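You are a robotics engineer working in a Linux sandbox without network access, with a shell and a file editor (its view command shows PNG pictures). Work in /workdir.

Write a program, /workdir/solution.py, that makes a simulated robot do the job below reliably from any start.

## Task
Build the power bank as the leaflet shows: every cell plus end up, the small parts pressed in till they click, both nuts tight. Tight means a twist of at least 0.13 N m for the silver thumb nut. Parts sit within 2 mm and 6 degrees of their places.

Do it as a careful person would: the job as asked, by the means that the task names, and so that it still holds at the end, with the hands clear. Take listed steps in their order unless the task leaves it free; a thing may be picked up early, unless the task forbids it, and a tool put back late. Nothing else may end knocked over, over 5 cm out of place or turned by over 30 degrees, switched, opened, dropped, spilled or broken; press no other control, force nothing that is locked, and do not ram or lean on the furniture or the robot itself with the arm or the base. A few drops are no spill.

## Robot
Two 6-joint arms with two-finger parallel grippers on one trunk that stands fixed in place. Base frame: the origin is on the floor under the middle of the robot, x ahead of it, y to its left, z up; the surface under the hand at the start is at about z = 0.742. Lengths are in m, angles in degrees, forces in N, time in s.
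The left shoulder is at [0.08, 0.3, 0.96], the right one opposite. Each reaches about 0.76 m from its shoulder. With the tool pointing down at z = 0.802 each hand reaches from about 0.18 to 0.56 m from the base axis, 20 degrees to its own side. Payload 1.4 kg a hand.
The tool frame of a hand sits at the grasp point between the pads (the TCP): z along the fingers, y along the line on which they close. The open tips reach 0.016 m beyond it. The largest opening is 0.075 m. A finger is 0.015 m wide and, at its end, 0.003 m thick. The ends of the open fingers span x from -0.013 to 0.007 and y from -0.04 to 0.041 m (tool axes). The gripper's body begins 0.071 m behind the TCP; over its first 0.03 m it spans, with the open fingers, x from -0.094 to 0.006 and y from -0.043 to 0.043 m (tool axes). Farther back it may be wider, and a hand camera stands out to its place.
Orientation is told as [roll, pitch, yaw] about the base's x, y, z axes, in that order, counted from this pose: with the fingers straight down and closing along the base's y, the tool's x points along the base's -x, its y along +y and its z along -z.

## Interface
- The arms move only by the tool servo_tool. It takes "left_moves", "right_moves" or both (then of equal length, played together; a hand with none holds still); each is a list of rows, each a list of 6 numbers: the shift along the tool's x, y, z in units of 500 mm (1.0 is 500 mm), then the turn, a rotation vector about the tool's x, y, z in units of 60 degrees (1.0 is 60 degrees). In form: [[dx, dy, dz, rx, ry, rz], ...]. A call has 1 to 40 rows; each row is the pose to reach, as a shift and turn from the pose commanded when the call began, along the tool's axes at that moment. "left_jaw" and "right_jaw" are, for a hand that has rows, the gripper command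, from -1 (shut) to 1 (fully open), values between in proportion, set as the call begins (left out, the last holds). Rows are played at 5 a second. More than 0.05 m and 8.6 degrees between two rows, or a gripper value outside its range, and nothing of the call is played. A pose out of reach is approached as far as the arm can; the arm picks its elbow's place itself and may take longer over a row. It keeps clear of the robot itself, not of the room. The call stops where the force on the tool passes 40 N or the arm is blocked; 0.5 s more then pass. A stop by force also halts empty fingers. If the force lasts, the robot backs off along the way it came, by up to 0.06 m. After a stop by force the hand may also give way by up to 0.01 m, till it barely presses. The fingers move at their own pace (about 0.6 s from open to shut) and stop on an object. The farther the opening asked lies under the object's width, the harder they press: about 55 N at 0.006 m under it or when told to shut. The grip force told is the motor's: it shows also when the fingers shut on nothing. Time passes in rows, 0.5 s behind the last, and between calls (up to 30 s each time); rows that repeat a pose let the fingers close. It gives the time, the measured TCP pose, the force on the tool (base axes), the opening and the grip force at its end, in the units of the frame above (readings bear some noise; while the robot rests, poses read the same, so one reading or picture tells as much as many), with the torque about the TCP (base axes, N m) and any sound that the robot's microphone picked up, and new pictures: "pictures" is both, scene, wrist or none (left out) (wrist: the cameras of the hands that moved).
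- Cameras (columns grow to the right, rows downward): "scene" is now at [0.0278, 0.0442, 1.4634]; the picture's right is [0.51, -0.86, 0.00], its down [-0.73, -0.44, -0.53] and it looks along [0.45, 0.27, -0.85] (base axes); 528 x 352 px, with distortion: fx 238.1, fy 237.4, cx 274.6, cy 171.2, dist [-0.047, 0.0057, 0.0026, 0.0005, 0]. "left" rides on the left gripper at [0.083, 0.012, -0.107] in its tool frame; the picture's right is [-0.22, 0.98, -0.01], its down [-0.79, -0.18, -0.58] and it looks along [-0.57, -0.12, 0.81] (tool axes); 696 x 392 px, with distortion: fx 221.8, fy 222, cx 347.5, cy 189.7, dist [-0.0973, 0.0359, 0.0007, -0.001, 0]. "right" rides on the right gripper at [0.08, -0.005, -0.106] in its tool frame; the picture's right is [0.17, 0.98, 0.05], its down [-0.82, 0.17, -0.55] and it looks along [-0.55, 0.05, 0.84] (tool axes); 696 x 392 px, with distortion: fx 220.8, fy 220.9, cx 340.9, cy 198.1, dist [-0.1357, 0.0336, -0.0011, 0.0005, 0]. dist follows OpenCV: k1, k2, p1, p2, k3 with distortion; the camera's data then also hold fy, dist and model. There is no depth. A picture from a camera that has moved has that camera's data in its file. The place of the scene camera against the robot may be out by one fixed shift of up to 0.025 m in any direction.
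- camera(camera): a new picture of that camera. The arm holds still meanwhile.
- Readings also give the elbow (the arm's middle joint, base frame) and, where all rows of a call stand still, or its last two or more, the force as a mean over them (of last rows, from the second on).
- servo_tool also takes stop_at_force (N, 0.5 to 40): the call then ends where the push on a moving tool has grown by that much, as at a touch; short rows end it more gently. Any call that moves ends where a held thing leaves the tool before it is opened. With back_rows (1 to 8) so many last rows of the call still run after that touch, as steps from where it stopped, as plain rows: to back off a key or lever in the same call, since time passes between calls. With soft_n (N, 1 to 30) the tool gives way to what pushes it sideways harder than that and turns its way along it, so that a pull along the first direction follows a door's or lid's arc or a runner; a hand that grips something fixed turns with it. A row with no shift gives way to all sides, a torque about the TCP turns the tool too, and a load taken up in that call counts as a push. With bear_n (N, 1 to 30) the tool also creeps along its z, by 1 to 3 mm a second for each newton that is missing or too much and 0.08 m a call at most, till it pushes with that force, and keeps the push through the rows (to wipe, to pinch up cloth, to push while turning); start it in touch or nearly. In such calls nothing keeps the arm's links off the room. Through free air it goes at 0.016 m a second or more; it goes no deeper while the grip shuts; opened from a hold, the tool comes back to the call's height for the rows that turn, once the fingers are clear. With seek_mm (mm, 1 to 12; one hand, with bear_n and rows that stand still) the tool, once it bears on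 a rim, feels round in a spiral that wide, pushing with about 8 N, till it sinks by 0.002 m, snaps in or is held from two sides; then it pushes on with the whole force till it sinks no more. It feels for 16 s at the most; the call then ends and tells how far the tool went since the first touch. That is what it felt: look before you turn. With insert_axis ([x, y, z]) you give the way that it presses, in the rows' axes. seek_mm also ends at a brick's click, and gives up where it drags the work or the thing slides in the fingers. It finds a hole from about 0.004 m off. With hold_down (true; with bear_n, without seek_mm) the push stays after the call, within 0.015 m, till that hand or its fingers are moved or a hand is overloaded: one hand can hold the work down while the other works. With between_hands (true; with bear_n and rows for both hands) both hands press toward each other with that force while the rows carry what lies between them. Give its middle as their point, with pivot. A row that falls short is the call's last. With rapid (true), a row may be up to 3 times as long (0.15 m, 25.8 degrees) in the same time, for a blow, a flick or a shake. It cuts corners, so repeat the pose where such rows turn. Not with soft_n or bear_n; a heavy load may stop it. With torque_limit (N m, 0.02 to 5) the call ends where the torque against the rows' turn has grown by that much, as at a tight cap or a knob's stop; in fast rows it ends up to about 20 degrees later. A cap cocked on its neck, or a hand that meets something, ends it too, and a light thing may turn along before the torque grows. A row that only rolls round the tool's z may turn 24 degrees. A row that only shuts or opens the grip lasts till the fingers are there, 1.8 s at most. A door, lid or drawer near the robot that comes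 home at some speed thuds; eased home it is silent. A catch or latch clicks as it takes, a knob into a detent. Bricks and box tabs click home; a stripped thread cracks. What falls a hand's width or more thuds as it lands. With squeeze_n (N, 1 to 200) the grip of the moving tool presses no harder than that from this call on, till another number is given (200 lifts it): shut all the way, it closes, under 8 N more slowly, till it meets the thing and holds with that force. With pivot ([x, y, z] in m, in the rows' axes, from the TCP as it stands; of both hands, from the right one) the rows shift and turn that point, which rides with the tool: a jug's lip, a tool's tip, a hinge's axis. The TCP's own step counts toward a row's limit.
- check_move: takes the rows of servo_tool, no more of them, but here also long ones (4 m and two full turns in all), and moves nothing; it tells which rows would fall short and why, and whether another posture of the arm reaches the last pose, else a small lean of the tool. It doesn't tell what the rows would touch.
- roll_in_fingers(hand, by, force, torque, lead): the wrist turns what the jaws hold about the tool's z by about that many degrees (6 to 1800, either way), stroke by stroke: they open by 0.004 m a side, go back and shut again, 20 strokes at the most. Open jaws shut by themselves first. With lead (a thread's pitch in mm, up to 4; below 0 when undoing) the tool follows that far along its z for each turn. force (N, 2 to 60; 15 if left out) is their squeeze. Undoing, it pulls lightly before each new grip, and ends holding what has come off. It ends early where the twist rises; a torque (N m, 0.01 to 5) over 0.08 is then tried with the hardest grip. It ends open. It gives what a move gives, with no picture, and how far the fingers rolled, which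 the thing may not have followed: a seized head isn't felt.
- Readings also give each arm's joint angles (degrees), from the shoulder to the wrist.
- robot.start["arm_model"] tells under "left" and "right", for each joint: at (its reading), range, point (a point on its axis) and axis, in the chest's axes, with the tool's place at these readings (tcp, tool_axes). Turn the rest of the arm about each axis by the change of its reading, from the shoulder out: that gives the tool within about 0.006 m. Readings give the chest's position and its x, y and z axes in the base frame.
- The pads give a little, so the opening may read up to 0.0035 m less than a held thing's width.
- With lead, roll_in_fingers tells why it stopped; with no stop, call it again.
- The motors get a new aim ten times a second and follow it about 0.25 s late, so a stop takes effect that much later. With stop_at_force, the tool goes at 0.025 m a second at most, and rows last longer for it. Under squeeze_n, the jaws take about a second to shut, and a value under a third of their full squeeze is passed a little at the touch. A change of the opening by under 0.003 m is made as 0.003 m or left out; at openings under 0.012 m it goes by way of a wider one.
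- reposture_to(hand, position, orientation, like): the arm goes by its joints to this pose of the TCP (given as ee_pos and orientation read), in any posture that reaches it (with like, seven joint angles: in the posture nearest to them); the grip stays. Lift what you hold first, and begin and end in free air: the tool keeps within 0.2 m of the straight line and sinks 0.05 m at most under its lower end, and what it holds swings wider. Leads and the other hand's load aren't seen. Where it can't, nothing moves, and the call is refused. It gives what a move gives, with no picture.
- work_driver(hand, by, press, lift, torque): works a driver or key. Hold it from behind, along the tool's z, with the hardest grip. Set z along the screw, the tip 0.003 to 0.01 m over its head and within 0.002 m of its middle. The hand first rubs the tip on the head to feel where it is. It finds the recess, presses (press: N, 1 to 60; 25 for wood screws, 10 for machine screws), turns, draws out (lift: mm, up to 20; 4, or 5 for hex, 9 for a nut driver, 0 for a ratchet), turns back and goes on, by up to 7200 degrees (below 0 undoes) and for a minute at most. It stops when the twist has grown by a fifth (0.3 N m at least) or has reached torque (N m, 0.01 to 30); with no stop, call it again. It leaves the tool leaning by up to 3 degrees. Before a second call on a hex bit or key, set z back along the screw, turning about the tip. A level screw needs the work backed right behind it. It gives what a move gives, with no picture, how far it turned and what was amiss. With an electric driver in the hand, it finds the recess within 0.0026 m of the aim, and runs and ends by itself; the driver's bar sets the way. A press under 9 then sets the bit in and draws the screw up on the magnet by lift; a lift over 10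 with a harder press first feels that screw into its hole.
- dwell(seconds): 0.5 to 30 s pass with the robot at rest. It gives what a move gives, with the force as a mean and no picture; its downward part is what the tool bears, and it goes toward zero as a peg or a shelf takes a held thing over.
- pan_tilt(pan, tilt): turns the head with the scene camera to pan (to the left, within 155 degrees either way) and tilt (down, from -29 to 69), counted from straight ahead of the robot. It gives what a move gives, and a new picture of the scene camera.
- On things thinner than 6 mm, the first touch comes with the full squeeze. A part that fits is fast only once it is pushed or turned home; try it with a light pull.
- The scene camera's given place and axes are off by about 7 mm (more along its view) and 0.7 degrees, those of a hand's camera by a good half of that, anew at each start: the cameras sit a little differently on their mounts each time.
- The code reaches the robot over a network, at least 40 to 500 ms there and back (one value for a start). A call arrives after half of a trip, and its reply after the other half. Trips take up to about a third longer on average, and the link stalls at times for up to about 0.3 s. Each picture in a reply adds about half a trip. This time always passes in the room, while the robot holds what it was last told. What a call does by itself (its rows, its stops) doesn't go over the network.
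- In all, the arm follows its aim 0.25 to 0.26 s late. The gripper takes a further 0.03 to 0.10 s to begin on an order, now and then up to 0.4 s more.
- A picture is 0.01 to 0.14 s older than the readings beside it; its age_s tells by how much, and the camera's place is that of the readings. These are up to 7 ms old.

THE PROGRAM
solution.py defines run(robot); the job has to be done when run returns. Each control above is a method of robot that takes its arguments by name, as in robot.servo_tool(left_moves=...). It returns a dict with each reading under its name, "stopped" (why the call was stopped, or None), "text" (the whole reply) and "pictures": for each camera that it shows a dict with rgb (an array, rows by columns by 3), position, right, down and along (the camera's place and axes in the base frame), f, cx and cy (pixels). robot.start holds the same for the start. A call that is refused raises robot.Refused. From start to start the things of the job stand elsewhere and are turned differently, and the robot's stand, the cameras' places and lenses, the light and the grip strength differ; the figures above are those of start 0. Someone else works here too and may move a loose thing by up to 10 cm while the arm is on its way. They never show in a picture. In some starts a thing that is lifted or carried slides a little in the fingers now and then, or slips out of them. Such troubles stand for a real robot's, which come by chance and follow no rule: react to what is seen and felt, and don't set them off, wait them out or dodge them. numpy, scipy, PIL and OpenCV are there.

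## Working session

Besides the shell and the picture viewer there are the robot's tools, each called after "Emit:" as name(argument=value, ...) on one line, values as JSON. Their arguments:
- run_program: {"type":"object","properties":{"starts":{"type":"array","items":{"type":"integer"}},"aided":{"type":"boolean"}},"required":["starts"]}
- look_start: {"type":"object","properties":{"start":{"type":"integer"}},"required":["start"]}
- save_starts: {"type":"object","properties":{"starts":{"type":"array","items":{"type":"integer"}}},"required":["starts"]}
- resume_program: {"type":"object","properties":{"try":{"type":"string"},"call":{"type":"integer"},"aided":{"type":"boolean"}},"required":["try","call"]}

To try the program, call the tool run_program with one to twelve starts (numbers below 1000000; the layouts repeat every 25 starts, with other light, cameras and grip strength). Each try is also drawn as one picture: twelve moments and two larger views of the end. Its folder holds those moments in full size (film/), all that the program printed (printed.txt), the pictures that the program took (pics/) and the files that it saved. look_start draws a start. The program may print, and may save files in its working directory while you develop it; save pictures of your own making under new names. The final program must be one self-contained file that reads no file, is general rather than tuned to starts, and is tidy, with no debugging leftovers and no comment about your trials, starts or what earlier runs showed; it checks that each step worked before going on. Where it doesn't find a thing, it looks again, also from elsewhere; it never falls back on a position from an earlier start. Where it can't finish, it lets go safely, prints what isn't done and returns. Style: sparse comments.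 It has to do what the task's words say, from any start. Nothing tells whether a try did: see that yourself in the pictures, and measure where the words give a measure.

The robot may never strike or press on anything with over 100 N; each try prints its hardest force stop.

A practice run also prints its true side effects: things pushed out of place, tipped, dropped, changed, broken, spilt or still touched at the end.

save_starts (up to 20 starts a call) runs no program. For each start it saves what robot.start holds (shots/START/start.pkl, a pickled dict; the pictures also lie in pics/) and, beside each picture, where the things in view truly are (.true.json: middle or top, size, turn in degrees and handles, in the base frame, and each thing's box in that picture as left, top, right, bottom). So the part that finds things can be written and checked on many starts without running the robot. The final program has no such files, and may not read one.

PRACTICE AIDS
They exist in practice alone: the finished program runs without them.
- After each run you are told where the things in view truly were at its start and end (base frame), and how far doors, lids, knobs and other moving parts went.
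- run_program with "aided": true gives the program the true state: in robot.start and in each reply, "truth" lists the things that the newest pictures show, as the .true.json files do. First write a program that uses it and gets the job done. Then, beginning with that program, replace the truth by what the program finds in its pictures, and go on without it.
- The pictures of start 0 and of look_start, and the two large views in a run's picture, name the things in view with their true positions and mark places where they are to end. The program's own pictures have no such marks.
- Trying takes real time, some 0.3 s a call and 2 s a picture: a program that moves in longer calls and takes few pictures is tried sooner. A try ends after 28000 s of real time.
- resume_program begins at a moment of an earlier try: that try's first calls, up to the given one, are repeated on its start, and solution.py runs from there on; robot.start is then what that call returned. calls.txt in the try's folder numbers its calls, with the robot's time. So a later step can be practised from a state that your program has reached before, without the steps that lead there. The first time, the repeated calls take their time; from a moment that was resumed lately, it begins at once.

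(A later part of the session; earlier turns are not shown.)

```bash
cd /workdir; wc -l src/*.py; cat src/70_job.py
```

```text
   172 src/00_geom.py
    34 src/02_calib.py
   292 src/05_shape.py
   152 src/10_view.py
   223 src/20_map.py
   176 src/25_fit.py
   289 src/30_scene.py
   146 src/40_arm.py
   227 src/50_rig.py
   530 src/60_grasp.py
   302 src/70_job.py
  2543 total


# ---------------------------------------------------------------- the job

# A part, what it goes on and where, the height and play of each mouth on its way in, and where it is let go (mm).
Step = collections.namedtuple("Step", "name base at z mouths release")
STEPS = [
    *(Step("pink cell", "holder", at, 4, [(66, 2.2), (18, 0.8)], 11) for at in POCKETS[:4]),
    *(Step("green cell", "holder", at, 4, [(66, 2.2), (18, 0.8)], 11) for at in POCKETS[4:]),
    Step("contact plate", "holder", (0, 0), 69.8, [(30, 1.2)], 1),
    Step("charge board", "contact plate", (0, 0), 4.8, [(1.2, 0.5)], 1),
    Step("lamp chip", "charge board", LAMP_AT, 3, [(1.6, 0.5)], 1),
    Step("port block", "charge board", PORT_AT, 3, [(1.6, 0.5)], 1),
    Step("sleeve", "holder", (0, 0), 16.2, [(84, 3), (58, 2), (6, 0.5)], 0.5),
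    Step("top plate", "holder", (0, 0), 86.2, [(13, 0.5)], 1),
    *(Step("nut", "top plate", at, 6, [(7.5, 0.4)], 4) for at in STUDS),
    Step("button", "top plate", BUTTON_AT, 0, [(6, 0.3)], 1),
    Step("dome", "top plate", LAMP_AT, 0, [(6, 0.4)], 1),
]
SNAPS = "charge board", "lamp chip", "port block", "button", "dome"


class Seat:
    def __init__(self, step, scene):
        self.name, self.base, self.clicked, self.pressed = step.name, scene.named(step.base)[0], False, False
        scale = self.base.shape.scale
        self.T, self.mouths, self.release = shift(*scale * np.array([*step.at, step.z])), scale * np.array(step.mouths), scale * step.release
        self.hover = self.mouths[0, 0] + 8 * MM

    def at(self, height=0.0):
        return self.base.T @ shift(z=height) @ self.T

    def nearest(self, thing):
        """The one of the seat's equal poses that is turned most like the thing."""
        return min(alike(thing.shape, self.at()), key=lambda T: norm(offset(T, thing.T)[3:]))

    def miss(self, thing):
        """How far the thing lies beside and over its seat, and how far it is turned."""
        d = offset(self.nearest(thing), thing.T)
        return norm(d[:2]), d[2], norm(d[3:5 if thing.shape.round else 6])

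    def holds(self, thing):
        beside, over, turned = self.miss(thing)
        return beside < 2 * MM and turned < 5 * DEG and -3 * MM < over < self.mouths[-1, 0] + 2 * MM


class Builder(Handler):
    """Follows the leaflet, and looks after each step at what has come of it."""

    def take_stock(self):
        ahead = 0.52 * unit(np.multiply(self.robot.start["pictures"]["scene"]["along"], [1, 1, 0]))
        for arm in self.arms:
            arm.rest = arm.beside(ahead)
            arm.play([arm.aim_for(arm.rest)], gap=0.02)
        centre = self.work_centre(ahead)
        for aside in 0, 0.12, -0.12:
            with contextlib.suppress(Trouble):
                scene = Scene(self.survey(centre + [0, aside, 0], Arm.picture))
                mosaic = Mosaic(scene.views, *scene.AREA)
                scene.find_holder(mosaic)
                self.scene = scene
                break
        else:
            raise Trouble("the cell holder is not to be seen")
        found = scene.find_parts(mosaic) + scene.find_parts(mosaic, any_lie=True)
        scene.map_table(mosaic)
        scene.boards.append(fence(self.arms[0].base, scene.holder.middle))
        for arm in self.arms:
            arm.rest = arm.beside(scene.holder.middle, 52)
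        self.unsure = [thing for thing in found if thing.shape.name in PARTS
                       and (thing.shape.name == "nut" or not thing.upright or thing.rating < (0.4 if thing.radius < 0.025 else 0.3)
                            or "cell" in thing.shape.name and polarity(thing, scene.views, scene.things) < 0.3)]
        scene.views = []

    def views_of(self, points, count, skip=(), eyes=(), **options):
        views = []
        for k in range(count):
            nearest = sorted(self.arms, key=lambda arm: norm(arm.base - points.mean(0)) + 0.15 * (arm.view in views[k - 1:]))
            arm = next((arm for arm in nearest if self.watch(arm, points, [*eyes, *(view.eye for view in views)], skip=skip, **options)), None)
            views += [self.look(arm)] if arm else []
        return views

    def review(self, thing):
        """Looks closely at a thing from several sides, to see that it is there and how it lies."""
        views = self.views_of(apply(thing.T, corners(*thing.shape.bounds())) + 2 * MM * UP, 3, [thing], slopes=(35, 65))
        self.unsure.remove(thing)
        if views:
            found = self.scene.identify(self.scene.refine(thing, views), views)
            thing.T, thing.rating = found.T, found.rating
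            trace("review", thing, thing.middle / MM, round(thing.T[2, 2]), round(thing.rating, 2))
            if thing.rating < 0.27:
                self.lose(thing, "was not what it seemed")
            thing.reviewed = thing.rating > 0.35 and self.setbacks > 0
        if "cell" in thing.shape.name:
            self.find_plus_end(thing, views)

    def find_plus_end(self, cell, views):
        length, across = 65 * cell.shape.scale, [cell.middle + np.cross(cell.T[:3, 2], UP)] * 2
        for z in length + 2 * MM, -2 * MM:
            if abs(polarity(cell, views, self.scene.things)) < 0.5 and abs(cell.T[2, 2]) < 0.9:
                views = views + self.views_of(apply(cell.T, 5 * MM * compass(6) + z * UP), 1, eyes=across, slopes=(25, 45))
        trace("polarity", round(polarity(cell, views, self.scene.things), 2))
        if polarity(cell, views, self.scene.things) < -0.3 * cell.upright:
            cell.T = cell.T @ pose(rot(0, np.pi), length * UP)

    def seek(self):
        """Looks for the missing parts, first about the place where one was last seen, then all over the table."""
        scene = self.scene
        if self.last_seen is not None:
            spot = np.array([*self.last_seen[:2], scene.level + 0.02])
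            views = self.views_of(spot + np.r_[0.11 * compass(10), 0.05 * compass(6)], 4, slopes=(55, 80), near=0.22)
            area, self.last_seen = (spot[:2] - 0.2, spot[:2] + 0.2), None
        else:
            for arm in sorted(self.arms, key=lambda arm: -arm.tool[2, 3]):
                self.park(arm)
            views, area = self.survey(scene.holder.middle + RANDOM.uniform(-0.1, 0.1, 3), self.look), scene.AREA
            self.setbacks += 1
        if views:
            mosaic = Mosaic(views, *area)
            self.unsure += scene.find_parts(mosaic, least=0.4) + scene.find_parts(mosaic, True, 0.25 - 0.01 * self.setbacks)
            scene.note_clutter(scene.clutter.data)

    def fetch(self, seat):
        """Picks up a part for the seat, or else does what is needed to get at one."""
        task, things = (seat.at(), seat.release, seat.hover), self.scene.loose(seat.name)
        plans = [self.choose_grasp(thing, *task) if thing.upright else Plan(np.inf, thing, None, None, None) for thing in things]
        for plan in sorted(plans, key=lambda plan: plan.cost):
            thing = plan.thing
            trace("plan", thing, thing.middle / MM, plan.arm and plan.arm.side, round(plan.cost, 1), plan.arm and round(np.arccos(-plan.grasp.T[2, 2]) / DEG))
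            if plan.cost > 9:
                stopover = self.choose_stopover(thing, task) if thing.upright else self.choose_turn(thing)
                if stopover.cost < plan.cost + 3:
                    return self.shunt(stopover)
            if plan.arm:
                seat.T = inv(seat.base.T) @ plan.goal
                return self.pick(plan)
        self.setbacks += 1
        far = min(norm((thing.middle - arm.base)[:2]) for arm in self.arms) > 0.58 and self.setbacks % 4 < 3
        for remedy in (self.draw_near, self.clear_around)[::1 if far else -1]:
            if remedy(thing):
                return None
        raise Trouble(f"no hand can take the {seat.name}")

    def draw_near(self, thing):
        self.unsure.append(thing)
        return self.coax(thing)

    def clear_around(self, thing):
        """Moves a loose part that keeps the hands from the thing, and tells whether there was one."""
        things = self.scene.things
        for other in sorted(set(self.scene.loose()) - {thing}, key=lambda other: other.shape.distance(other.T, thing.middle))[:4]:
            things.remove(other)
            freed = self.choose_grasp(thing, thing.T, MM, MM).arm
            things.append(other)
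            plan = freed and (self.choose_stopover(other) if other.upright else self.choose_turn(other))
            if plan and plan.arm:
                self.shunt(plan)
                return True
        return False

    def shunt(self, plan):
        trace("shunt", plan.thing, plan.arm.side, round(plan.cost, 1), plan.goal[:3, 3] / MM, round(plan.goal[2, 2], 2))
        turned = not plan.thing.upright
        self.pick(plan)
        self.set_down(plan.arm, plan.goal)
        if turned:
            self.unsure.append(plan.thing)

    def pass_mouth(self, arm, seat, mouth, play):
        """Tries again and again, with the other hand's camera at new places, and tells whether the part went in."""
        for attempt in range(8):
            if attempt in (3, 6):
                self.escort(arm, seat, self.look(arm.partner).eye)
            self.gauge(arm, seat.base)
            if not self.can_hold(arm, seat.at(seat.release), -2.5 * MM):
                break
            if self.enter(arm, seat, mouth, play, attempt):
                return True
        return False

    def escort(self, arm, seat, *eyes):
        """Brings the other hand's camera to where it sees the held part and its seat."""
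        held, eye = arm.held, self.look(arm).eye
        edges = held.shape.balls()[::len(held.shape.balls()) // 24, :3]
        points = np.r_[apply(held.T, edges), apply(seat.at(seat.mouths[-1, 0]), edges[::2])]
        self.watch(arm.partner, points, [eye, *eyes], (15, 40) if seat.base.shape.name == "top plate" else (25, 60), skip=[held])

    def insert(self, arm, seat):
        """Takes the held part into its seat, and tells whether it went in."""
        thing = arm.held
        self.look(arm)
        if not self.can_hold(arm, seat.at(seat.release), -2.5 * MM):
            return False
        if seat.miss(thing)[0] > 4 * MM or seat.miss(thing)[2] > 5 * DEG:
            self.travel(arm, arm.joints(seat.at(seat.hover) @ inv(arm.grip)))
        self.escort(arm, seat)
        arm.heard, self.focus = "", seat.base
        for (mouth, play), depth in zip(seat.mouths, [*seat.mouths[1:, 0] + 6 * MM, seat.release]):
            if seat.miss(thing)[1] > mouth - 3 * MM and not self.pass_mouth(arm, seat, mouth, play):
                return False
            self.sink(arm, seat, depth)
            self.look(arm)
        if seat.name in SNAPS and not thing.shape.round and not arm.clicked:
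            self.push(arm, thing.middle, gap=0, squeeze_n=50)
        elif seat.miss(thing)[1] > seat.release + 1.5 * MM and not arm.clicked:
            self.push(arm, thing.middle, (5, 10), gap=0, squeeze_n=50)
        seat.clicked = seat.name in SNAPS and arm.clicked
        return True

    def inspect(self, thing, seat):
        """Finds the part in or on its seat, with both cameras."""
        views, before = [self.look(arm) for arm in self.arms], seat.base.T
        fit([seat.base.doubt(0.7, 0.1, 0.01, 0.7)], views, self.scene.things)
        self.scene.move_stack(seat.base, before)
        trials, others = [], [other for other in self.scene.things if other is not thing]
        for T, doubt, trust in (seat.nearest(thing), (0.7, 1.5, 1, 1), 1), (thing.T, (0.7, 1.5, 1, 1), 0.95), (thing.T, (2, 2, 8, 3), 0.8):
            trials.append(Thing(thing.shape, T).doubt(*doubt))
            trials[-1].rating = search(trials[-1], views, others, colour_weight=0.6) * trust
        best = max(trials, key=merit)
        fit([best], views, others, (2, 1.5))
        thing.T, thing.rating = best.T, best.rating
        trace("  inspect", thing, offset(seat.nearest(thing), thing.T) / np.repeat([MM, DEG], 3), [round(100 * t.rating) for t in trials], round(thing.rating, 2), round(best.agreement, 2))
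        if thing.rating < 0.16 and not seat.clicked:
            self.lose(thing, "is not to be seen in its place")

    def finish(self, thing, seat):
        """Drives a part that lies in its seat home, and tells whether it is fast there."""
        over, self.focus = seat.miss(thing)[1], seat.base
        if seat.name == "nut":
            self.screw(thing, seat, np.clip(over, 0, 5 * MM))
            return True
        if seat.clicked if seat.name in SNAPS else over < 1.5 * MM:
            return True
        if (seat.name in SNAPS or thing.shape.round) and not seat.pressed:
            seat.pressed = True
            seat.clicked = self.press(thing, UP * (3 * MM if seat.name == "charge board" else thing.shape.bounds()[1, 2]))
            self.inspect(thing, seat)
        else:
            self.setbacks += 1
            self.fetch(seat)
        return False

    def advance(self, seat):
        """Does the next thing that the step needs, and returns the part once it is home."""
        arm, self.focus = next((arm for arm in self.arms if arm.held), None), None
        seated = next(filter(seat.holds, self.scene.loose(seat.name)), None)
        if arm:
            thing, seat.pressed = arm.held, False
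            if thing.shape.name == seat.name and self.insert(arm, seat):
                self.look(arm)
                self.let_go(arm)
                self.inspect(thing, seat)
                return seat.clicked and thing
            self.setbacks += 1
            self.set_aside(arm)
        elif self.unsure:
            self.review(self.unsure[0])
        elif self.last_seen is not None or not self.scene.loose(seat.name):
            self.seek()
        elif seated:
            return self.finish(seated, seat) and seated
        else:
            self.fetch(seat)
        return None

    def carry_out(self, step):
        seat, self.setbacks, reason = Seat(step, self.scene), 0, f"the {step.name} does not go home"
        for _ in range(40):
            try:
                thing = self.advance(seat)
            except (Trouble, self.robot.Refused) as trouble:
                trace("TROUBLE", trouble)
                thing, reason, self.setbacks = None, str(trouble), self.setbacks + 1
            if thing:
                thing.T = seat.nearest(thing)
                self.scene.stack.append(thing)
                return
            if self.setbacks > 9:
                break
        raise Trouble(reason)

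    def withdraw(self):
        for arm in sorted(self.arms, key=lambda arm: not arm.held) * 2 if self.scene else []:
            with contextlib.suppress(Trouble, self.robot.Refused):
                if arm.held:
                    self.set_aside(arm)
                if norm(arm.q - arm.rest) > 10 * DEG:
                    self.park(arm)


def run(robot):
    builder, steps = Builder(robot), list(STEPS)
    try:
        builder.take_stock()
        while steps:
            builder.carry_out(steps[0])
            steps.pop(0)
        print("The power bank is built.")
    except (Trouble, robot.Refused) as trouble:
        print(f"Stopped: {trouble}. Not done: {', '.join(step.name for step in steps)}.")
    finally:
        builder.withdraw()
```

```bash
cd /workdir; cat src/60_grasp.py
```

```text
# ---------------------------------------------------------------- choosing grasps

# Place (x, y), direction and width of each pinch, the heights of the fingertips and of the part there, and a cost.
PINCHES = {
    "pink cell": [(0, 0, 0, 18, 55, 65, 0)],
    "green cell": [(0, 0, 0, 18, 55, 65, 0)],
    "contact plate": [(x, 0, 0, 44, z, 4, abs(x) / 25 + (z == 0)) for x in (0, -20, 20, -40, 40) for z in (-2.5, 0)],
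    "charge board": [(x, 0, 0, 36, 0.3, 2.6, abs(x) / 25) for x in (0, -16, 16)],
    "lamp chip": [(0, 0, turn, 18, 2, 5, 0) for turn in (0, 90)],
    "port block": [(0, 0, 0, 30, 6, 15, 0), (0, 0, 90, 16, 6, 15, 0)],
    "sleeve": [(x, 0, 0, 54, 52, 70, abs(x) / 25) for x in (0, -20, 20, -40, 40)],
    "top plate": [(x, 0, 0, 54, 0.5, 6, abs(x) / 25) for x in (0, -20, 20, -40, 40)],
    "nut": [(0, 0, 0, 20, 4.5, 13, 0)],
    "button": [(0, 0, 0, 12.3, 8.5, 14, 0)],
    "dome": [(0, 0, 0, 25.8, 8, 13.2, 0)],
}
SYMMETRY = {"lamp chip": 4, "port block": 2, "sleeve": 2}
PAD = MM * np.array([(x, 0, z) for x in np.arange(-9, 6.6, 0.5) for z in np.arange(-5, 14.1, 0.5) if z + abs(x) < 20])
Grasp = collections.namedtuple("Grasp", "T approach width opening cost")
Plan = collections.namedtuple("Plan", "cost thing arm grasp goal")


def grasps(thing):
    """The poses of a hand that pinches the thing as it lies, in the thing's frame."""
    return grasps_from(thing.shape, (0, 0, 1) if thing.upright else tuple(thing.T[2, :3].round(2)))


@functools.lru_cache(4)
def grasps_from(shape, up):
    found, scale, upright = [], shape.scale, up == (0, 0, 1)
    for x, y, turn, width, tip, top, cost in PINCHES[shape.name]:
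        axes = rot(2, np.arange(turn, 360, 15 if shape.round else 180) * DEG)[:, :, 1]
        axes = axes[abs(axes @ up) < 0.14]
        ahead = unit(np.cross(axes, up))
        frames = pose(np.stack([ahead, axes, np.cross(ahead, axes)], -1), scale * np.array([x, y, (tip + top) / 2]))
        depth = (top - tip) / 2 if upright else np.clip(-((shape.edges[:, :3] - frames[:1, :3, 3].sum(0) / scale) @ up).min() - 1.5, 1, 4.5)
        for lean, twist in itertools.product(range(-45, 71, 5), (0, 12, -12, 24, -24, 35, -35) if upright and shape.box[1, :2].max() > 14 else (0,)):
            pad = PAD @ tool_axes(0, lean * DEG).T
            z = -depth * scale - pad[:, 2].min()
            touching = pad[(pad[:, 2] + z > -(tip + top) / 2 * scale) & (pad[:, 2] + z < depth * scale)]
            T = pose(tool_axes(0, lean * DEG), (-touching[:, 0].mean(), 0, z))
            opening = width * scale / np.cos(twist * DEG) + 16 * MM * abs(np.tan(twist * DEG)) + 14 * MM
            found += [Grasp(*poses, width * scale, min(opening, 0.075), cost + (lean / 50) ** 2 + abs(twist) / 8)
                      for poses in frames[:, None] @ spin(2, [0, twist * DEG]) @ T if opening < 0.084]
    return found


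def alike(shape, T):
    """All poses in which the shape looks the same."""
    count = 24 if shape.round else SYMMETRY.get(shape.name, 1)
    return T @ spin(2, np.arange(count) * 2 * np.pi / count)


def ends(shape):
    return shape.bounds() * [not shape.round, 0, 0]


def aside(shape, T, goal):
    return (apply(T, ends(shape)) - apply(goal, ends(shape)))[:, :2].ravel()


class Handler(Rig):
    """Picks parts up and steers them to their places."""

    STRADDLE, PITCH, TIGHT = 0.036, 0.75 * MM, 0.22
    setbacks = 0

    def strain(self, arm, tools, lift, thing, slant=0.25):
        """A cost that grows as the tool poses, also when lifted, near the arm's limits; endless where the hand has no room."""
        outer = np.r_[apply(arm.calibration.mount, corners((-0.023, -0.023, -0.03), (0.023, 0.023, 0))),
                      corners(*PALM[1]), [(-0.044, 0, -0.2), (0.02, 0, -0.12)]]
        costs = np.full(tools.shape[:-2], np.inf)
        fine = (abs(tools[..., 2, 1]) < slant) & ((tools[..., 2, :3] @ outer.T).min(-1) + tools[..., 2, 3] > self.scene.level)
        room = np.minimum(*(arm.room(arm.joints(shift(z=z) @ tools[fine])) for z in (0, lift)))
        fine[fine] = room > 0
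        costs[fine] = np.where(self.scene.inside(apply(tools[fine], outer), thing).any(-1), np.inf,
                               3 * np.exp(-room[room > 0] / (7 * DEG)) + 0.6 * abs(tools[fine][:, 2, 1]) / slant ** 2)
        return costs

    def choose_grasp(self, thing, goal, release, hover):
        """The cheapest plan to take the thing to the goal, over which the hand works between two heights."""
        shape, rooms, options = thing.shape, {}, []
        candidates, goals = grasps(thing), alike(shape, goal)
        poses, approaches = (np.array(column) for column in list(zip(*candidates))[:2])

        def crowding(arm, T, gap):
            key = arm, round(gap, 3), T.round(3).tobytes()
            if key not in rooms:
                rooms[key] = self.clearance(arm, arm.joints(T), arm.hand(gap, (None, None)), [thing])
            return 1.5 * np.exp(-rooms[key] / (4 * MM)) if rooms[key] > -MM else np.inf

        for arm in self.arms:
            picking = self.strain(arm, thing.T @ approaches, (20 if "cell" in shape.name else 5) * MM, thing)
            picking += [grasp.cost for grasp in candidates] + RANDOM.uniform(0, min(self.setbacks, 3), len(poses))
            costs = picking + 1.5 * self.strain(arm, shift(z=release) @ goals[:, None] @ poses, hover - release, thing)
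            options += [Plan(costs[i, k], thing, arm, candidates[k], goals[i]) for i, k in np.argwhere(costs < 16)]
        best = Plan(np.inf, thing, None, None, None)
        for cost, _, arm, grasp, T in sorted(options, key=lambda plan: plan.cost):
            if cost > best.cost:
                break
            cost += crowding(arm, thing.T @ grasp.approach, grasp.opening)
            if cost < best.cost:
                cost += crowding(arm, shift(z=release) @ T @ grasp.T, grasp.width + 0.005)
                turned = moved(shift(z=3 * MM) @ thing.T @ grasp.approach @ inv(grasp.T), shape.balls())
                if cost < best.cost and (np.allclose(grasp.T, grasp.approach) or self.scene.clearance(turned, [thing]) > 0):
                    best = Plan(cost, thing, arm, grasp, T)
        return best

    def ease(self, thing, spots, candidates, costs):
        """For each spot, the least cost of holding the thing there in one of the grasps, whose other costs are given by arm."""
        total = np.full(spots.shape[:-2], np.inf)
        for arm in self.arms:
            level = [self.strain(arm, spots[::-(len(spots) // 5 + 1)] @ grasp.T, 0, thing).min() if cost < 16 else np.inf
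                     for grasp, cost in zip(candidates, costs[arm])]
            for k in np.argsort(costs[arm] + level)[:min(12, np.isfinite(level).sum())]:
                total = np.minimum(total, costs[arm][k] + self.strain(arm, spots @ candidates[k].T, 5 * MM, thing))
        return total

    def choose_stopover(self, thing, task=None, lie=np.eye(3)):
        """A plan that sets the thing down where a new grasp can go on with the task; its cost covers both."""
        shape, start, candidates = thing.shape, thing.T, grasps(thing)
        spots = self.scene.free_spots(thing)[:, None] @ spin(2, np.arange(24) * 15 * DEG) @ resting(shape, lie, 0)
        best = Plan(np.inf, thing, None, None, None)
        if not candidates or not len(spots):
            return best
        _, approaches, _, _, own = (np.array(column) for column in zip(*candidates))
        remoteness = sum(norm(spots[..., :2, 3] - arm.base[:2]) for arm in self.arms)
        costs = self.ease(thing, spots, candidates, {arm: own + self.strain(arm, start @ approaches, 5 * MM, thing) for arm in self.arms})
        costs += 3 * remoteness + RANDOM.uniform(0, 0.5, costs.shape)
        if task:
            goal, release, hover = task
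            candidates = candidates[::24 if shape.round else 1]
            poses, _, _, _, own = (np.array(column) for column in zip(*candidates))
            tools = shift(z=release) @ alike(shape, goal)[:, None] @ poses
            going = self.ease(thing, spots, candidates, {arm: own + self.strain(arm, tools, hover - release, thing).min(0) for arm in self.arms})
            costs += np.min([np.roll(going, k, 1) for k in range(0, 24, 24 // len(tools))], axis=0, initial=30)
        for tried in range(25):
            k = np.unravel_index(costs.argmin(), costs.shape)
            if costs[k] == np.inf or (tried > 5 and (best.cost < 30 or best.arm is None)):
                break
            costs += 3 * np.exp(-norm(spots[..., :3, 3] - spots[k][:3, 3]) / 0.05 - norm(spots[..., :3, 0] - spots[k][:3, 0]) * (not shape.round))
            plan = self.choose_grasp(thing, spots[k], MM, 8 * MM)
            thing.T = spots[k]
            onward = min(self.choose_grasp(thing, *task).cost, 30 + 20 * remoteness[k]) if task and plan.arm else 3 * remoteness[k]
            thing.T = start
            best = min(best, plan._replace(cost=plan.cost + onward), key=lambda plan: plan.cost)
        return best

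    def choose_turn(self, thing):
        """A plan that sets the thing down as much nearer to upright as one grasp can turn it."""
        for tilt in (0, 10) if thing.T[2, 2] > -0.5 else (90, 100) if len(thing.shape.lies) > 2 else (60, 70, 80, 90):
            lies = [rot(axis, sign * tilt * DEG) for axis in (0, 1) for sign in (1, -1)][:1 if thing.shape.round or not tilt else 4]
            plan = min((self.choose_stopover(thing, lie=lie) for lie in lies), key=lambda plan: plan.cost)
            if plan.arm:
                break
        return plan

    def settle(self, arm, goal, miss, tries=6):
        """Steers the joints to the goal till the miss, in shares of what is allowed, is small enough."""
        aim, T = arm.aim_for(goal), arm.tool_at(goal)
        way = arm.trail(arm.line(T))
        self.make_room(arm, [goal])
        for k in range(tries):
            self.follow(arm, way + arm.shiver(aim))
            self.look(arm)
            arm.bias += 0.15 * np.clip(aim - arm.reading - arm.bias, -0.3 * DEG, 0.3 * DEG)
            trace("   miss", (arm.tool - T)[:3, 3] / MM, round(miss(), 1), round(arm.view.support))
            if miss() < 1 + 0.2 * k:
                break
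            aim, way = aim + arm.towards(T) / min(1.2 + 0.4 * k, 2), []

    def confirm(self, arm, thing, near=False):
        """Makes sure that the thing still lies where it was seen; from near, the hand's shadow leaves less to judge by."""
        views, before = [self.look(arm)], thing.T
        others = [other for other in self.scene.things if other is not thing]
        fit([thing.doubt(1.5 if near else 3, 0.5, 0.5, 3)], views, others)
        rating = likeness(thing, views, others)(thing.T[None], 0)[0]
        for flat, turn, gain, least in [(5, 6, 1.15, 0.15), (15, 15, 1.4, 0.3)][:0 if near else 1 if thing.reviewed else 2]:
            if rating < 0.4:
                rival = Thing(thing.shape, before).doubt(flat, 0.5, 0.5, turn)
                better = search(rival, views, others, 400)
                if better > max(gain * rating, least):
                    fit([rival.doubt(2, 0.5, 0.5, 3)], views, others)
                    thing.T, rating = rival.T, better
        trace("  seen", (thing.T - before)[:3, 3] / MM, round(rating, 2), round(thing.agreement, 2), round(arm.view.support))
        if rating < 0.15 and not near and not thing.reviewed:
            self.lose(thing, "is no longer where it was")
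        if norm(thing.T[:3, 3] - before[:3, 3]) > (4 if near else 7) * MM:
            self.unsure.append(thing)
            raise Trouble(f"the {thing} has moved")
        thing.reviewed = False

    def pick(self, plan):
        _, thing, arm, grasp, _ = plan
        above = self.rise(arm, arm.joints(thing.T @ grasp.approach), arm.hand(grasp.opening), [thing])
        self.travel(arm, above[min(3, len(above) - 1)], grasp.opening)
        self.focus = thing
        self.confirm(arm, thing)
        T = thing.T @ grasp.approach
        allowed = MM * np.array([1.5, 1.5, 1.5 if T[2, 3] > self.scene.level + 0.05 and thing.radius > 0.03 else 0.6])
        self.settle(arm, arm.joints(T), lambda: (abs(arm.tool - T)[:3, 3] / allowed).max())
        self.confirm(arm, thing, near=True)
        self.focus = None
        self.follow(arm, [arm.aim] * 9, gap=0, squeeze_n=6)
        self.follow(arm, [arm.aim] * 2, gap=0, squeeze_n=30)
        trace("  gap", arm.gap / MM, round(grasp.width / MM, 1))
        if not -4 * MM < arm.gap - grasp.width < 2 * MM:
            self.follow(arm, [arm.aim] * 4, gap=max(grasp.opening, arm.gap + 8 * MM))
            self.back_off(arm, thing)
            self.lose(thing, "was not caught well")
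        # The shutting fingers centre the part and turn it into line.
        grip = inv(self.look(arm).tool) @ thing.T
        pinch = grip @ grasp.T
        grip = shift(y=-pinch[1, 3]) @ about(pinch[:3, 3], cv2.Rodrigues(np.cross(pinch[:3, 1], [0, 1, 0]))[0]) @ grip
        arm.held, arm.grip, arm.sure_grip, arm.width = thing, grip, grip, arm.gap
        self.gauge(arm, slips=[(0.5, 0.5)])
        arm.sure_grip = arm.grip

    def gauge(self, arm, base=None, slips=((1.5, 2), (4, 8))):
        """Finds the held part, and with both cameras the base that it goes on, in new pictures."""
        views, held, things, trials = [self.look(a) for a in (arm, arm.partner)[:2 if base else 1]], arm.held, self.scene.things, []
        if base:
            before = base.T
            fit([base.doubt(0.7, 0.1, 0.01, 0.7)], views, things, loose_views=True)
            self.scene.move_stack(base, before)
        for slide, swing in slips:
            lever = adjoint(inv(arm.grip)) * np.r_[MM * np.array([slide, 0.6, slide]), DEG * np.array([0.7, swing, 0.7])]
            held.T, held.cov = arm.view.tool @ arm.sure_grip, lever @ lever.T
            rating = search(held, views, things, colour_weight=0.6)
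            trials.append((0.87 * rating - 0.03 if trials else rating, held.T, held.cov, bool(trials)))
            if rating > 0.55:
                break
        held.rating, held.T, held.cov, slid = max(trials, key=lambda trial: trial[0])
        fit([held], views, things, (2, 1.5))
        trace("   gauge", offset(arm.sure_grip, inv(arm.view.tool) @ held.T) / np.repeat([MM, DEG], 3), [round(100 * t[0]) for t in trials], round(held.agreement, 2), base and (offset(before, base.T)[[0, 1, 5]] / [MM, MM, DEG], round(float(base.agreement), 2), [len(outline(v, held, things)[0]) for v in views], round(norm(views[1].eye - held.middle), 2)))
        arm.residual = inv(arm.calibration.stand @ forward(arm.base, arm.q)) @ arm.view.tool
        arm.grip = inv(arm.tool) @ held.T
        if slid and held.rating > 0.3 or base and likeness(held, views[1:], things, 0.6)(held.T[None], 0)[0] > 0.35:
            arm.sure_grip = arm.grip

    def trim(self, arm, miss, tolerance):
        """Steers by the wrist alone, which moves finest, till the miss is within the tolerance."""
        for k in range(5):
            now = miss(arm.q)
            trace("    trim", now / MM, round(arm.view.support))
< truncated lines 248-278 >
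...mpt):
        """Lines the held part up over its seat, whose mouth is at the height entry, and tells whether it went in."""
        held, goal = arm.held, seat.at(entry)

        def inside():
            self.look(arm)
            depth = goal[2, 3] - apply(held.T, ends(held.shape))[:, 2].max()
            trace("   depth", offset(seat.at(entry), held.T) / np.repeat([MM, DEG], 3), arm.force, knack)
            beside = abs(aside(held.shape, held.T, goal)).max()
            if entry < 2.5 * MM:
                return depth > -MM and beside < play + 0.5 * MM
            return depth > 2 * MM and beside < play + (3 if peg else 1.5) * MM

        peg = held.shape.round and held.radius < 0.025
        knack = ("seek", "hook", "stir")[attempt % 3] if peg else "stir"
        if knack == "hook" and self.hook(arm, goal):
            return inside()
        touch = self.line_up(arm, goal, max(0.6 * play, 0.5 * MM))
        self.lower(arm, touch, (held.T - goal)[2, 3])
        if inside():
            return True
        if knack == "seek":
            if not arm.play([arm.aim] * 3, bear_n=6, seek_mm=3, insert_axis=(-arm.tool[2, :3]).tolist()):
                arm.let_up(self.robot.dwell(seconds=0.5))
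        elif entry > 2.5 * MM:
            sinking = np.arange(-2, 9 if attempt else 4.5, 0.16)[:, None] * (arm.swung(arm.q, -MM) - arm.q)
            self.follow(arm, arm.stir(touch, 2.2 + 0.08 * attempt, len(sinking)) + sinking)
        return inside()

    def hook(self, arm, goal):
        """Slides a tilted peg along till its low edge catches in the hole, and rights it; tells whether there was room."""
        def tools(ahead, tilt, height):
            return shift(*MM * (ahead * way + height * UP)) @ about(goal[:3, 3], cv2.Rodrigues(np.cross(UP, way) * tilt * DEG)[0]) @ goal @ inv(arm.grip)

        k = np.arange(49)
        stages = np.c_[np.interp(k, [3, 17, 33, 43], [-1.5, 10, 10, 0]), np.interp(k, [17, 35], [14, 0]), np.interp(k, [0, 1, 26, 43], [0.5, 0, 0, -4])]
        for way in np.outer([1, -1], unit(np.cross(arm.tool[:3, 1], UP))):
            path, start = arm.joints(np.array([tools(*stage) for stage in stages])), tools(*stages[0]) @ arm.grip
            if arm.room(path).min() > 3 * DEG and self.can_hold(arm, start):
                touch = self.line_up(arm, start, 0.7 * MM)
                self.lower(arm, touch, (arm.held.T - start)[2, 3])
                self.follow(arm, arm.stir(touch, 1.3, 48) + path[1:] - path[0] + arm.yielding(arm.q, goal[:3, 3], -3 * UP))
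                return True
        return False

    def sink(self, arm, seat, height):
        drop = arm.held.T[2, 3] - seat.at(height)[2, 3]
        if drop > 0.5 * MM:
            way = arm.trail(arm.line(shift(z=-drop - MM) @ arm.tool, 1.2 * MM))
            self.follow(arm, [aim + (-1) ** k * 1.5 * arm.STICTION * WRIST_ONLY for k, aim in enumerate(way)] + way[-1:])

    def can_hold(self, arm, goal, room=0.0):
        q = arm.joints(goal @ inv(arm.grip))
        return arm.room(q) > -2 * DEG and self.clearance(arm, q, arm.hand(load=(None, None))) > room

    def set_aside(self, arm):
        """Sets the held thing down on a free spot nearby, upright if the grip allows it."""
        thing = arm.held
        places = self.scene.free_spots(thing)[:, None] @ spin(2, np.arange(24) * 15 * DEG)
        for lie in np.eye(3), (arm.tool @ arm.grip)[:3, :3]:
            spots = (places @ resting(thing.shape, lie, 0)).reshape(-1, 4, 4)
            costs = self.strain(arm, spots @ inv(arm.grip), 0.01, thing) + 4 * norm(spots[:, :3, 3] - thing.middle) - 200 * spots[:, 2, 3]
            for k in np.argsort(costs)[:min(300, np.isfinite(costs).sum())]:
                if self.can_hold(arm, shift(z=4 * MM) @ spots[k]):
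                    return self.set_down(arm, spots[k])
        raise Trouble(f"there is no room to set the {thing} down")

    def set_down(self, arm, goal):
        self.travel(arm, arm.joints(shift(z=8 * MM) @ goal @ inv(arm.grip)))
        self.follow(arm, arm.shiver(arm.aim_for(arm.joints(shift(z=8 * MM) @ goal @ inv(arm.grip)))))
        self.gauge(arm)
        self.follow(arm, arm.trail(arm.line(shift(z=goal[2, 3] - arm.held.T[2, 3] - 2 * MM) @ arm.tool, 1.5 * MM)))
        self.gauge(arm)
        thing = arm.held
        thing.T = pose(rot(2, heading(thing.T @ inv(goal))) @ goal[:3, :3], (*thing.T[:2, 3], goal[2, 3]))
        self.let_go(arm)

    def let_go(self, arm):
        thing, width = arm.held, arm.gap
        gaps = [min(width + extra, 0.075) for extra in (0.014, 0.01, 0.006)]
        gap = next((g for g in gaps if self.clearance(arm, arm.q, arm.hand(g, (None, None))) > MM), gaps[-1])
        arm.held = None
        self.follow(arm, [arm.aim] * 4, gap=gap)
        self.back_off(arm, thing)

    def back_off(self, arm, thing):
        self.follow(arm, arm.trail(self.rise(arm, arm.q, arm.hand(), [thing])[1:4]))

    def choose_touch(self, thing, spots, force, roll=0):
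        """The cost, the arm and the tool poses with which the lowest tip of the shut fingers follows the spots."""
        grid = np.array(list(itertools.product(range(0, 360, 10), range(-20, 71, 5), range(-roll, roll + 1, 22))))
        R = tool_axes(grid[:, 0] * DEG, grid[:, 1] * DEG) @ rot(2, grid[:, 2] * DEG)
        tips = np.clip(-R[:, 2] / (5 * DEG), -1, 1) * [5.5 * MM, 2.5 * MM, 0] + FINGER[0, 0] * UP
        tools = pose(R[:, None], spots - np.swapaxes(R @ tips[..., None], 1, 2))
        costs = np.array([self.strain(arm, tools, 0.01, thing, 1).max(1) + 2 * norm(arm.tool[:3, 3] - spots[0]) for arm in self.arms])
        costs += (grid[:, 1] / 35) ** 2 + abs(grid[:, 2]) / 200
        for i, k in list(zip(*np.unravel_index(np.argsort(costs, None), costs.shape)))[:min(500, np.isfinite(costs).sum())]:
            arm = self.arms[i]
            if all(arm.room(q + arm.yielding(q, spot, -force * UP)) > 0
                   and self.clearance(arm, arm.swung(q, -3 * MM * bool(roll)), arm.hand(0), [thing]) > (1.5 - min(self.setbacks, 3)) * MM
                   for q, spot in zip(arm.joints(tools[k]), spots)):
                return costs[i, k], arm, tools[k]
        return np.inf, None, None

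    def touch_down(self, arm, T, height=7 * MM):
        self.travel(arm, arm.swung(arm.joints(T), height + 5 * MM), 0)
        self.look(arm)
        above = arm.tool_at(arm.swung(arm.joints(T), height))
        self.settle(arm, arm.joints(above), lambda: norm((arm.tool - above)[:2, 3]) / (1.2 * MM))
        touch = arm.aim + arm.swung(arm.q, T[2, 3] - arm.tool[2, 3]) - arm.q + arm.DRAG * SHOULDER_ONLY
        self.follow(arm, np.linspace(arm.aim, touch, 6))

    def press(self, thing, top):
        """Pushes the thing down with shut fingers, and tells whether it clicked."""
        spot = apply(thing.T, top)
        _, arm, tools = self.choose_touch(thing, spot[None], 35)
        if arm is None:
            raise Trouble(f"no hand can press the {thing}")
        self.touch_down(arm, tools[0])
        clicked = self.push(arm, spot)
        self.back_off(arm, thing)
        return clicked

    def pulls(self, thing):
        """Ways to draw a small thing nearer under a fingertip: a cost, its poses and the fingertip's spots."""
        for way, length in itertools.product(compass(16), np.arange(0.02, 0.13, 0.01)):
            poses = pose(p=np.linspace(0, length, 6)[:, None] * way) @ thing.T
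            first, last = (min(norm((T[:3, 3] - arm.base)[:2]) for arm in self.arms) for T in poses[[0, -1]])
            if last < first - 0.015:
                bare = sample(self.scene.bare, (poses[:, :2, 3] - self.scene.AREA[0]) / Mosaic.PITCH) > 0.7 * thing.radius
                top = (*thing.middle[:2], apply(thing.T, corners(*thing.shape.bounds()))[:, 2].max())
                cost = 40 * length * (3 - 2 * bare.mean()) + (last > 0.668) * (8 + 150 * (last - 0.668))
                yield cost, poses, apply(poses @ inv(thing.T), [top - 3 * MM * way])[:, 0]

    def swings(self, thing):
        """Ways to turn a long thing by a push at one end, with the fingertip sliding on the ground."""
        x, y, _ = thing.shape.bounds()[1]
        for angle, end in itertools.product(DEG * np.array([25, -25, 45, -45, 65, -65, 85, -85]), (1, -1)):
            poses = thing.T @ spin(2, np.linspace(-12 * DEG * np.sign(angle), angle, 6))
            spots = apply(poses, [(end * (x - 8 * MM), -end * np.sign(angle) * (y + 2 * MM), 0)])[:, 0]
            spots[:, 2] = self.scene.level + 5 * MM
            yield 3 * abs(angle), poses[1:], spots

    def coax(self, thing):
        """Shifts a thing that no hand can pinch with a fingertip, and tells whether there was a way."""
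        small, start, others, best = thing.radius < 0.025, thing.T, [thing, *self.scene.risers], (np.inf,)
        for cost, poses, spots in sorted(self.pulls(thing) if small else self.swings(thing), key=lambda way: way[0])[:60]:
            rooms = [self.scene.clearance(moved(T, thing.shape.balls()), others[:1 if small else None], False) for T in (start, *poses)]
            if cost + 8 < best[0] and min(rooms) > min(rooms[0] - MM, 2 * MM):
                thing.T = poses[-1]
                cost += min(self.choose_grasp(thing, thing.T, MM, MM).cost, 30) / 2
                thing.T = start
                touching, arm, tools = self.choose_touch(thing, spots, 4, 110)
                if arm and not small and tools[0, :3, 2] @ unit(spots[1] - spots[0]) < -0.3:
                    continue
                best = min(best, (cost + touching, arm, tools, poses[-1]), key=lambda option: option[0])
        if best[0] == np.inf:
            return False
        _, arm, tools, end = best
        trace("coax", thing, arm.side, round(best[0], 1), offset(start, end) / np.repeat([MM, DEG], 3), arm.joints(tools[0]) / DEG, round(np.arccos(-tools[0, 2, 2]) / DEG))
        self.focus = thing
        self.touch_down(arm, tools[0], 7 * MM if small else 16 * MM)
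        way = arm.joints(np.concatenate([np.linspace(a, b, 4, endpoint=False) for a, b in zip(tools, tools[1:])] + [tools[-1:]]))
        weight = [arm.yielding(q, thing.middle, -(2.5 if small else 1.2) * UP) for q in way]
        self.follow(arm, [arm.aim_for(way[0]) + weight[0]] * 2)
        self.follow(arm, np.add(arm.trail(way), weight))
        thing.T = end
        self.follow(arm, arm.trail([arm.swung(arm.q, z * MM) for z in (5, 12, 20)]))
        return True

    def push(self, arm, spot, forces=(8, 15, 21, 27, 33), **options):
        """Pushes down at the spot, harder and harder, and tells whether something clicked."""
        q, arm.heard, extra = arm.q, "", np.zeros(3)
        for force in forces:
            stopped = arm.play(np.linspace(arm.aim, arm.aim_for(q) + arm.yielding(q, spot, extra - force * UP), 6), **options)
            extra += [0.3, 0.3, 0.7] * np.clip(arm.force - force * UP, -4, 4)
            trace("   press", force, arm.force, arm.heard)
            if arm.clicked or stopped:
                break
        self.follow(arm, np.linspace(arm.aim, arm.aim_for(q), 8))
        return arm.clicked

    def choose_stroke(self, nut):
        """The arm, and its grasps on the nut one after another, for the longest clockwise stroke."""
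        options = []
        for arm, grasp in itertools.product(self.arms, grasps(nut)[::24]):
            if grasp.T[0, 2] > np.sin(12 * DEG):
                outward = np.arctan2(*apply(inv(nut.T), arm.base)[1::-1]) + np.pi
                poses = spin(2, outward - np.arange(-112, 113, 7) * DEG) @ grasp.T
                good = [arm.room(q) > 3 * DEG and self.clearance(arm, q, arm.hand(0.036), [nut]) > 3 * MM
                        for q in arm.joints(nut.T @ poses)]
                runs = [list(run) for fine, run in itertools.groupby(range(len(poses)), good.__getitem__) if fine]
                options += [(len(run) - 3 * grasp.T[0, 2], arm, poses[run]) for run in runs if len(run) > 3]
        if not options:
            raise Trouble("no hand can turn the nut")
        return max(options, key=lambda option: option[0])[1:]

    def straddle(self, arm, nut, grasp):
        T = nut.T @ grasp
        if norm(offset(arm.tool, T) / np.repeat([6 * MM, 20 * DEG], 3)) > 1:
            self.travel(arm, arm.swung(arm.joints(T), 0.018), self.STRADDLE)
            self.look(arm)
        self.settle(arm, arm.joints(T), lambda: norm((arm.tool - T)[:3, 3]) / (1.5 * MM))

    def stroke(self, arm, tools):
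        """Turns with a grip so light that it slips on a snug nut, and swings back open."""
        way = arm.joints(tools)
        slid_off = arm.play([arm.aim] * 7 + arm.trail(way), gap=0, squeeze_n=8)
        back = way[:norm(way - arm.q).argmin() + 1][::-1]
        trace("  stroke", round(arm.gap / MM, 1), (arm.tool - tools[-1])[:3, 3] / MM)
        self.follow(arm, [arm.aim] * 4 + arm.trail([*back, back[-1]]), gap=self.STRADDLE)
        return not slid_off

    def twist_home(self, arm, nut, grasp):
        """Turns the nut in small steps with a hard grip, and tells whether it came tight."""
        def twist(count):
            for _ in range(count):
                turns.append(arm.joints(about(nut.middle, rot(2, -2.5 * DEG * len(turns))) @ start))
                self.follow(arm, [aim + turns[-1] - turns[0]] * 3)
                yield (arm.torque + np.cross(arm.tool[:3, 3] - nut.middle, arm.force))[2]

        self.straddle(arm, nut, grasp)
        start, aim, turns, twists = arm.tool, arm.aim, [arm.q], [0, 0]
        friction = np.mean(list(twist(4))[1:])
        self.follow(arm, [arm.aim] * 7, gap=0, squeeze_n=50)
        for reading in twist(16):
            twists.append(reading - friction)
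            if np.mean(twists[-3:]) > self.TIGHT or twists[-1] > 1.8 * self.TIGHT:
                break
        trace("  twist", round(friction, 2), np.round(np.array(twists) * 100))
        self.follow(arm, [arm.aim_for(arm.q)] * 2)
        self.follow(arm, [arm.aim] * 4, gap=self.STRADDLE)
        return np.mean(twists[-3:]) > 0.8 * self.TIGHT

    def screw(self, nut, seat, height):
        """Spins the nut down from the given height over its seat and tightens it."""
        nut.T = seat.at()
        arm, poses = self.choose_stroke(nut)
        self.make_room(arm, arm.joints(nut.T @ poses))
        advance, middle = self.PITCH * 7 * (len(poses) - 1) / 360, max(len(poses) // 2 - 4, 0)
        for _ in range(8):
            gripped = False
            for k in range(int(max(height, 0.7 * MM) / advance) + 1):
                nut.T = seat.at(max(height - (k + 1) * advance, 0))
                if not gripped or k % 5 == 0:
                    self.straddle(arm, nut, poses[0])
                gripped = self.stroke(arm, nut.T @ poses)
            self.follow(arm, arm.trail(arm.joints(nut.T @ poses[:middle + 1])))
            if self.twist_home(arm, nut, poses[middle]):
                self.back_off(arm, nut)
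                return
            height = 0
        raise Trouble("the nut does not come tight")
```

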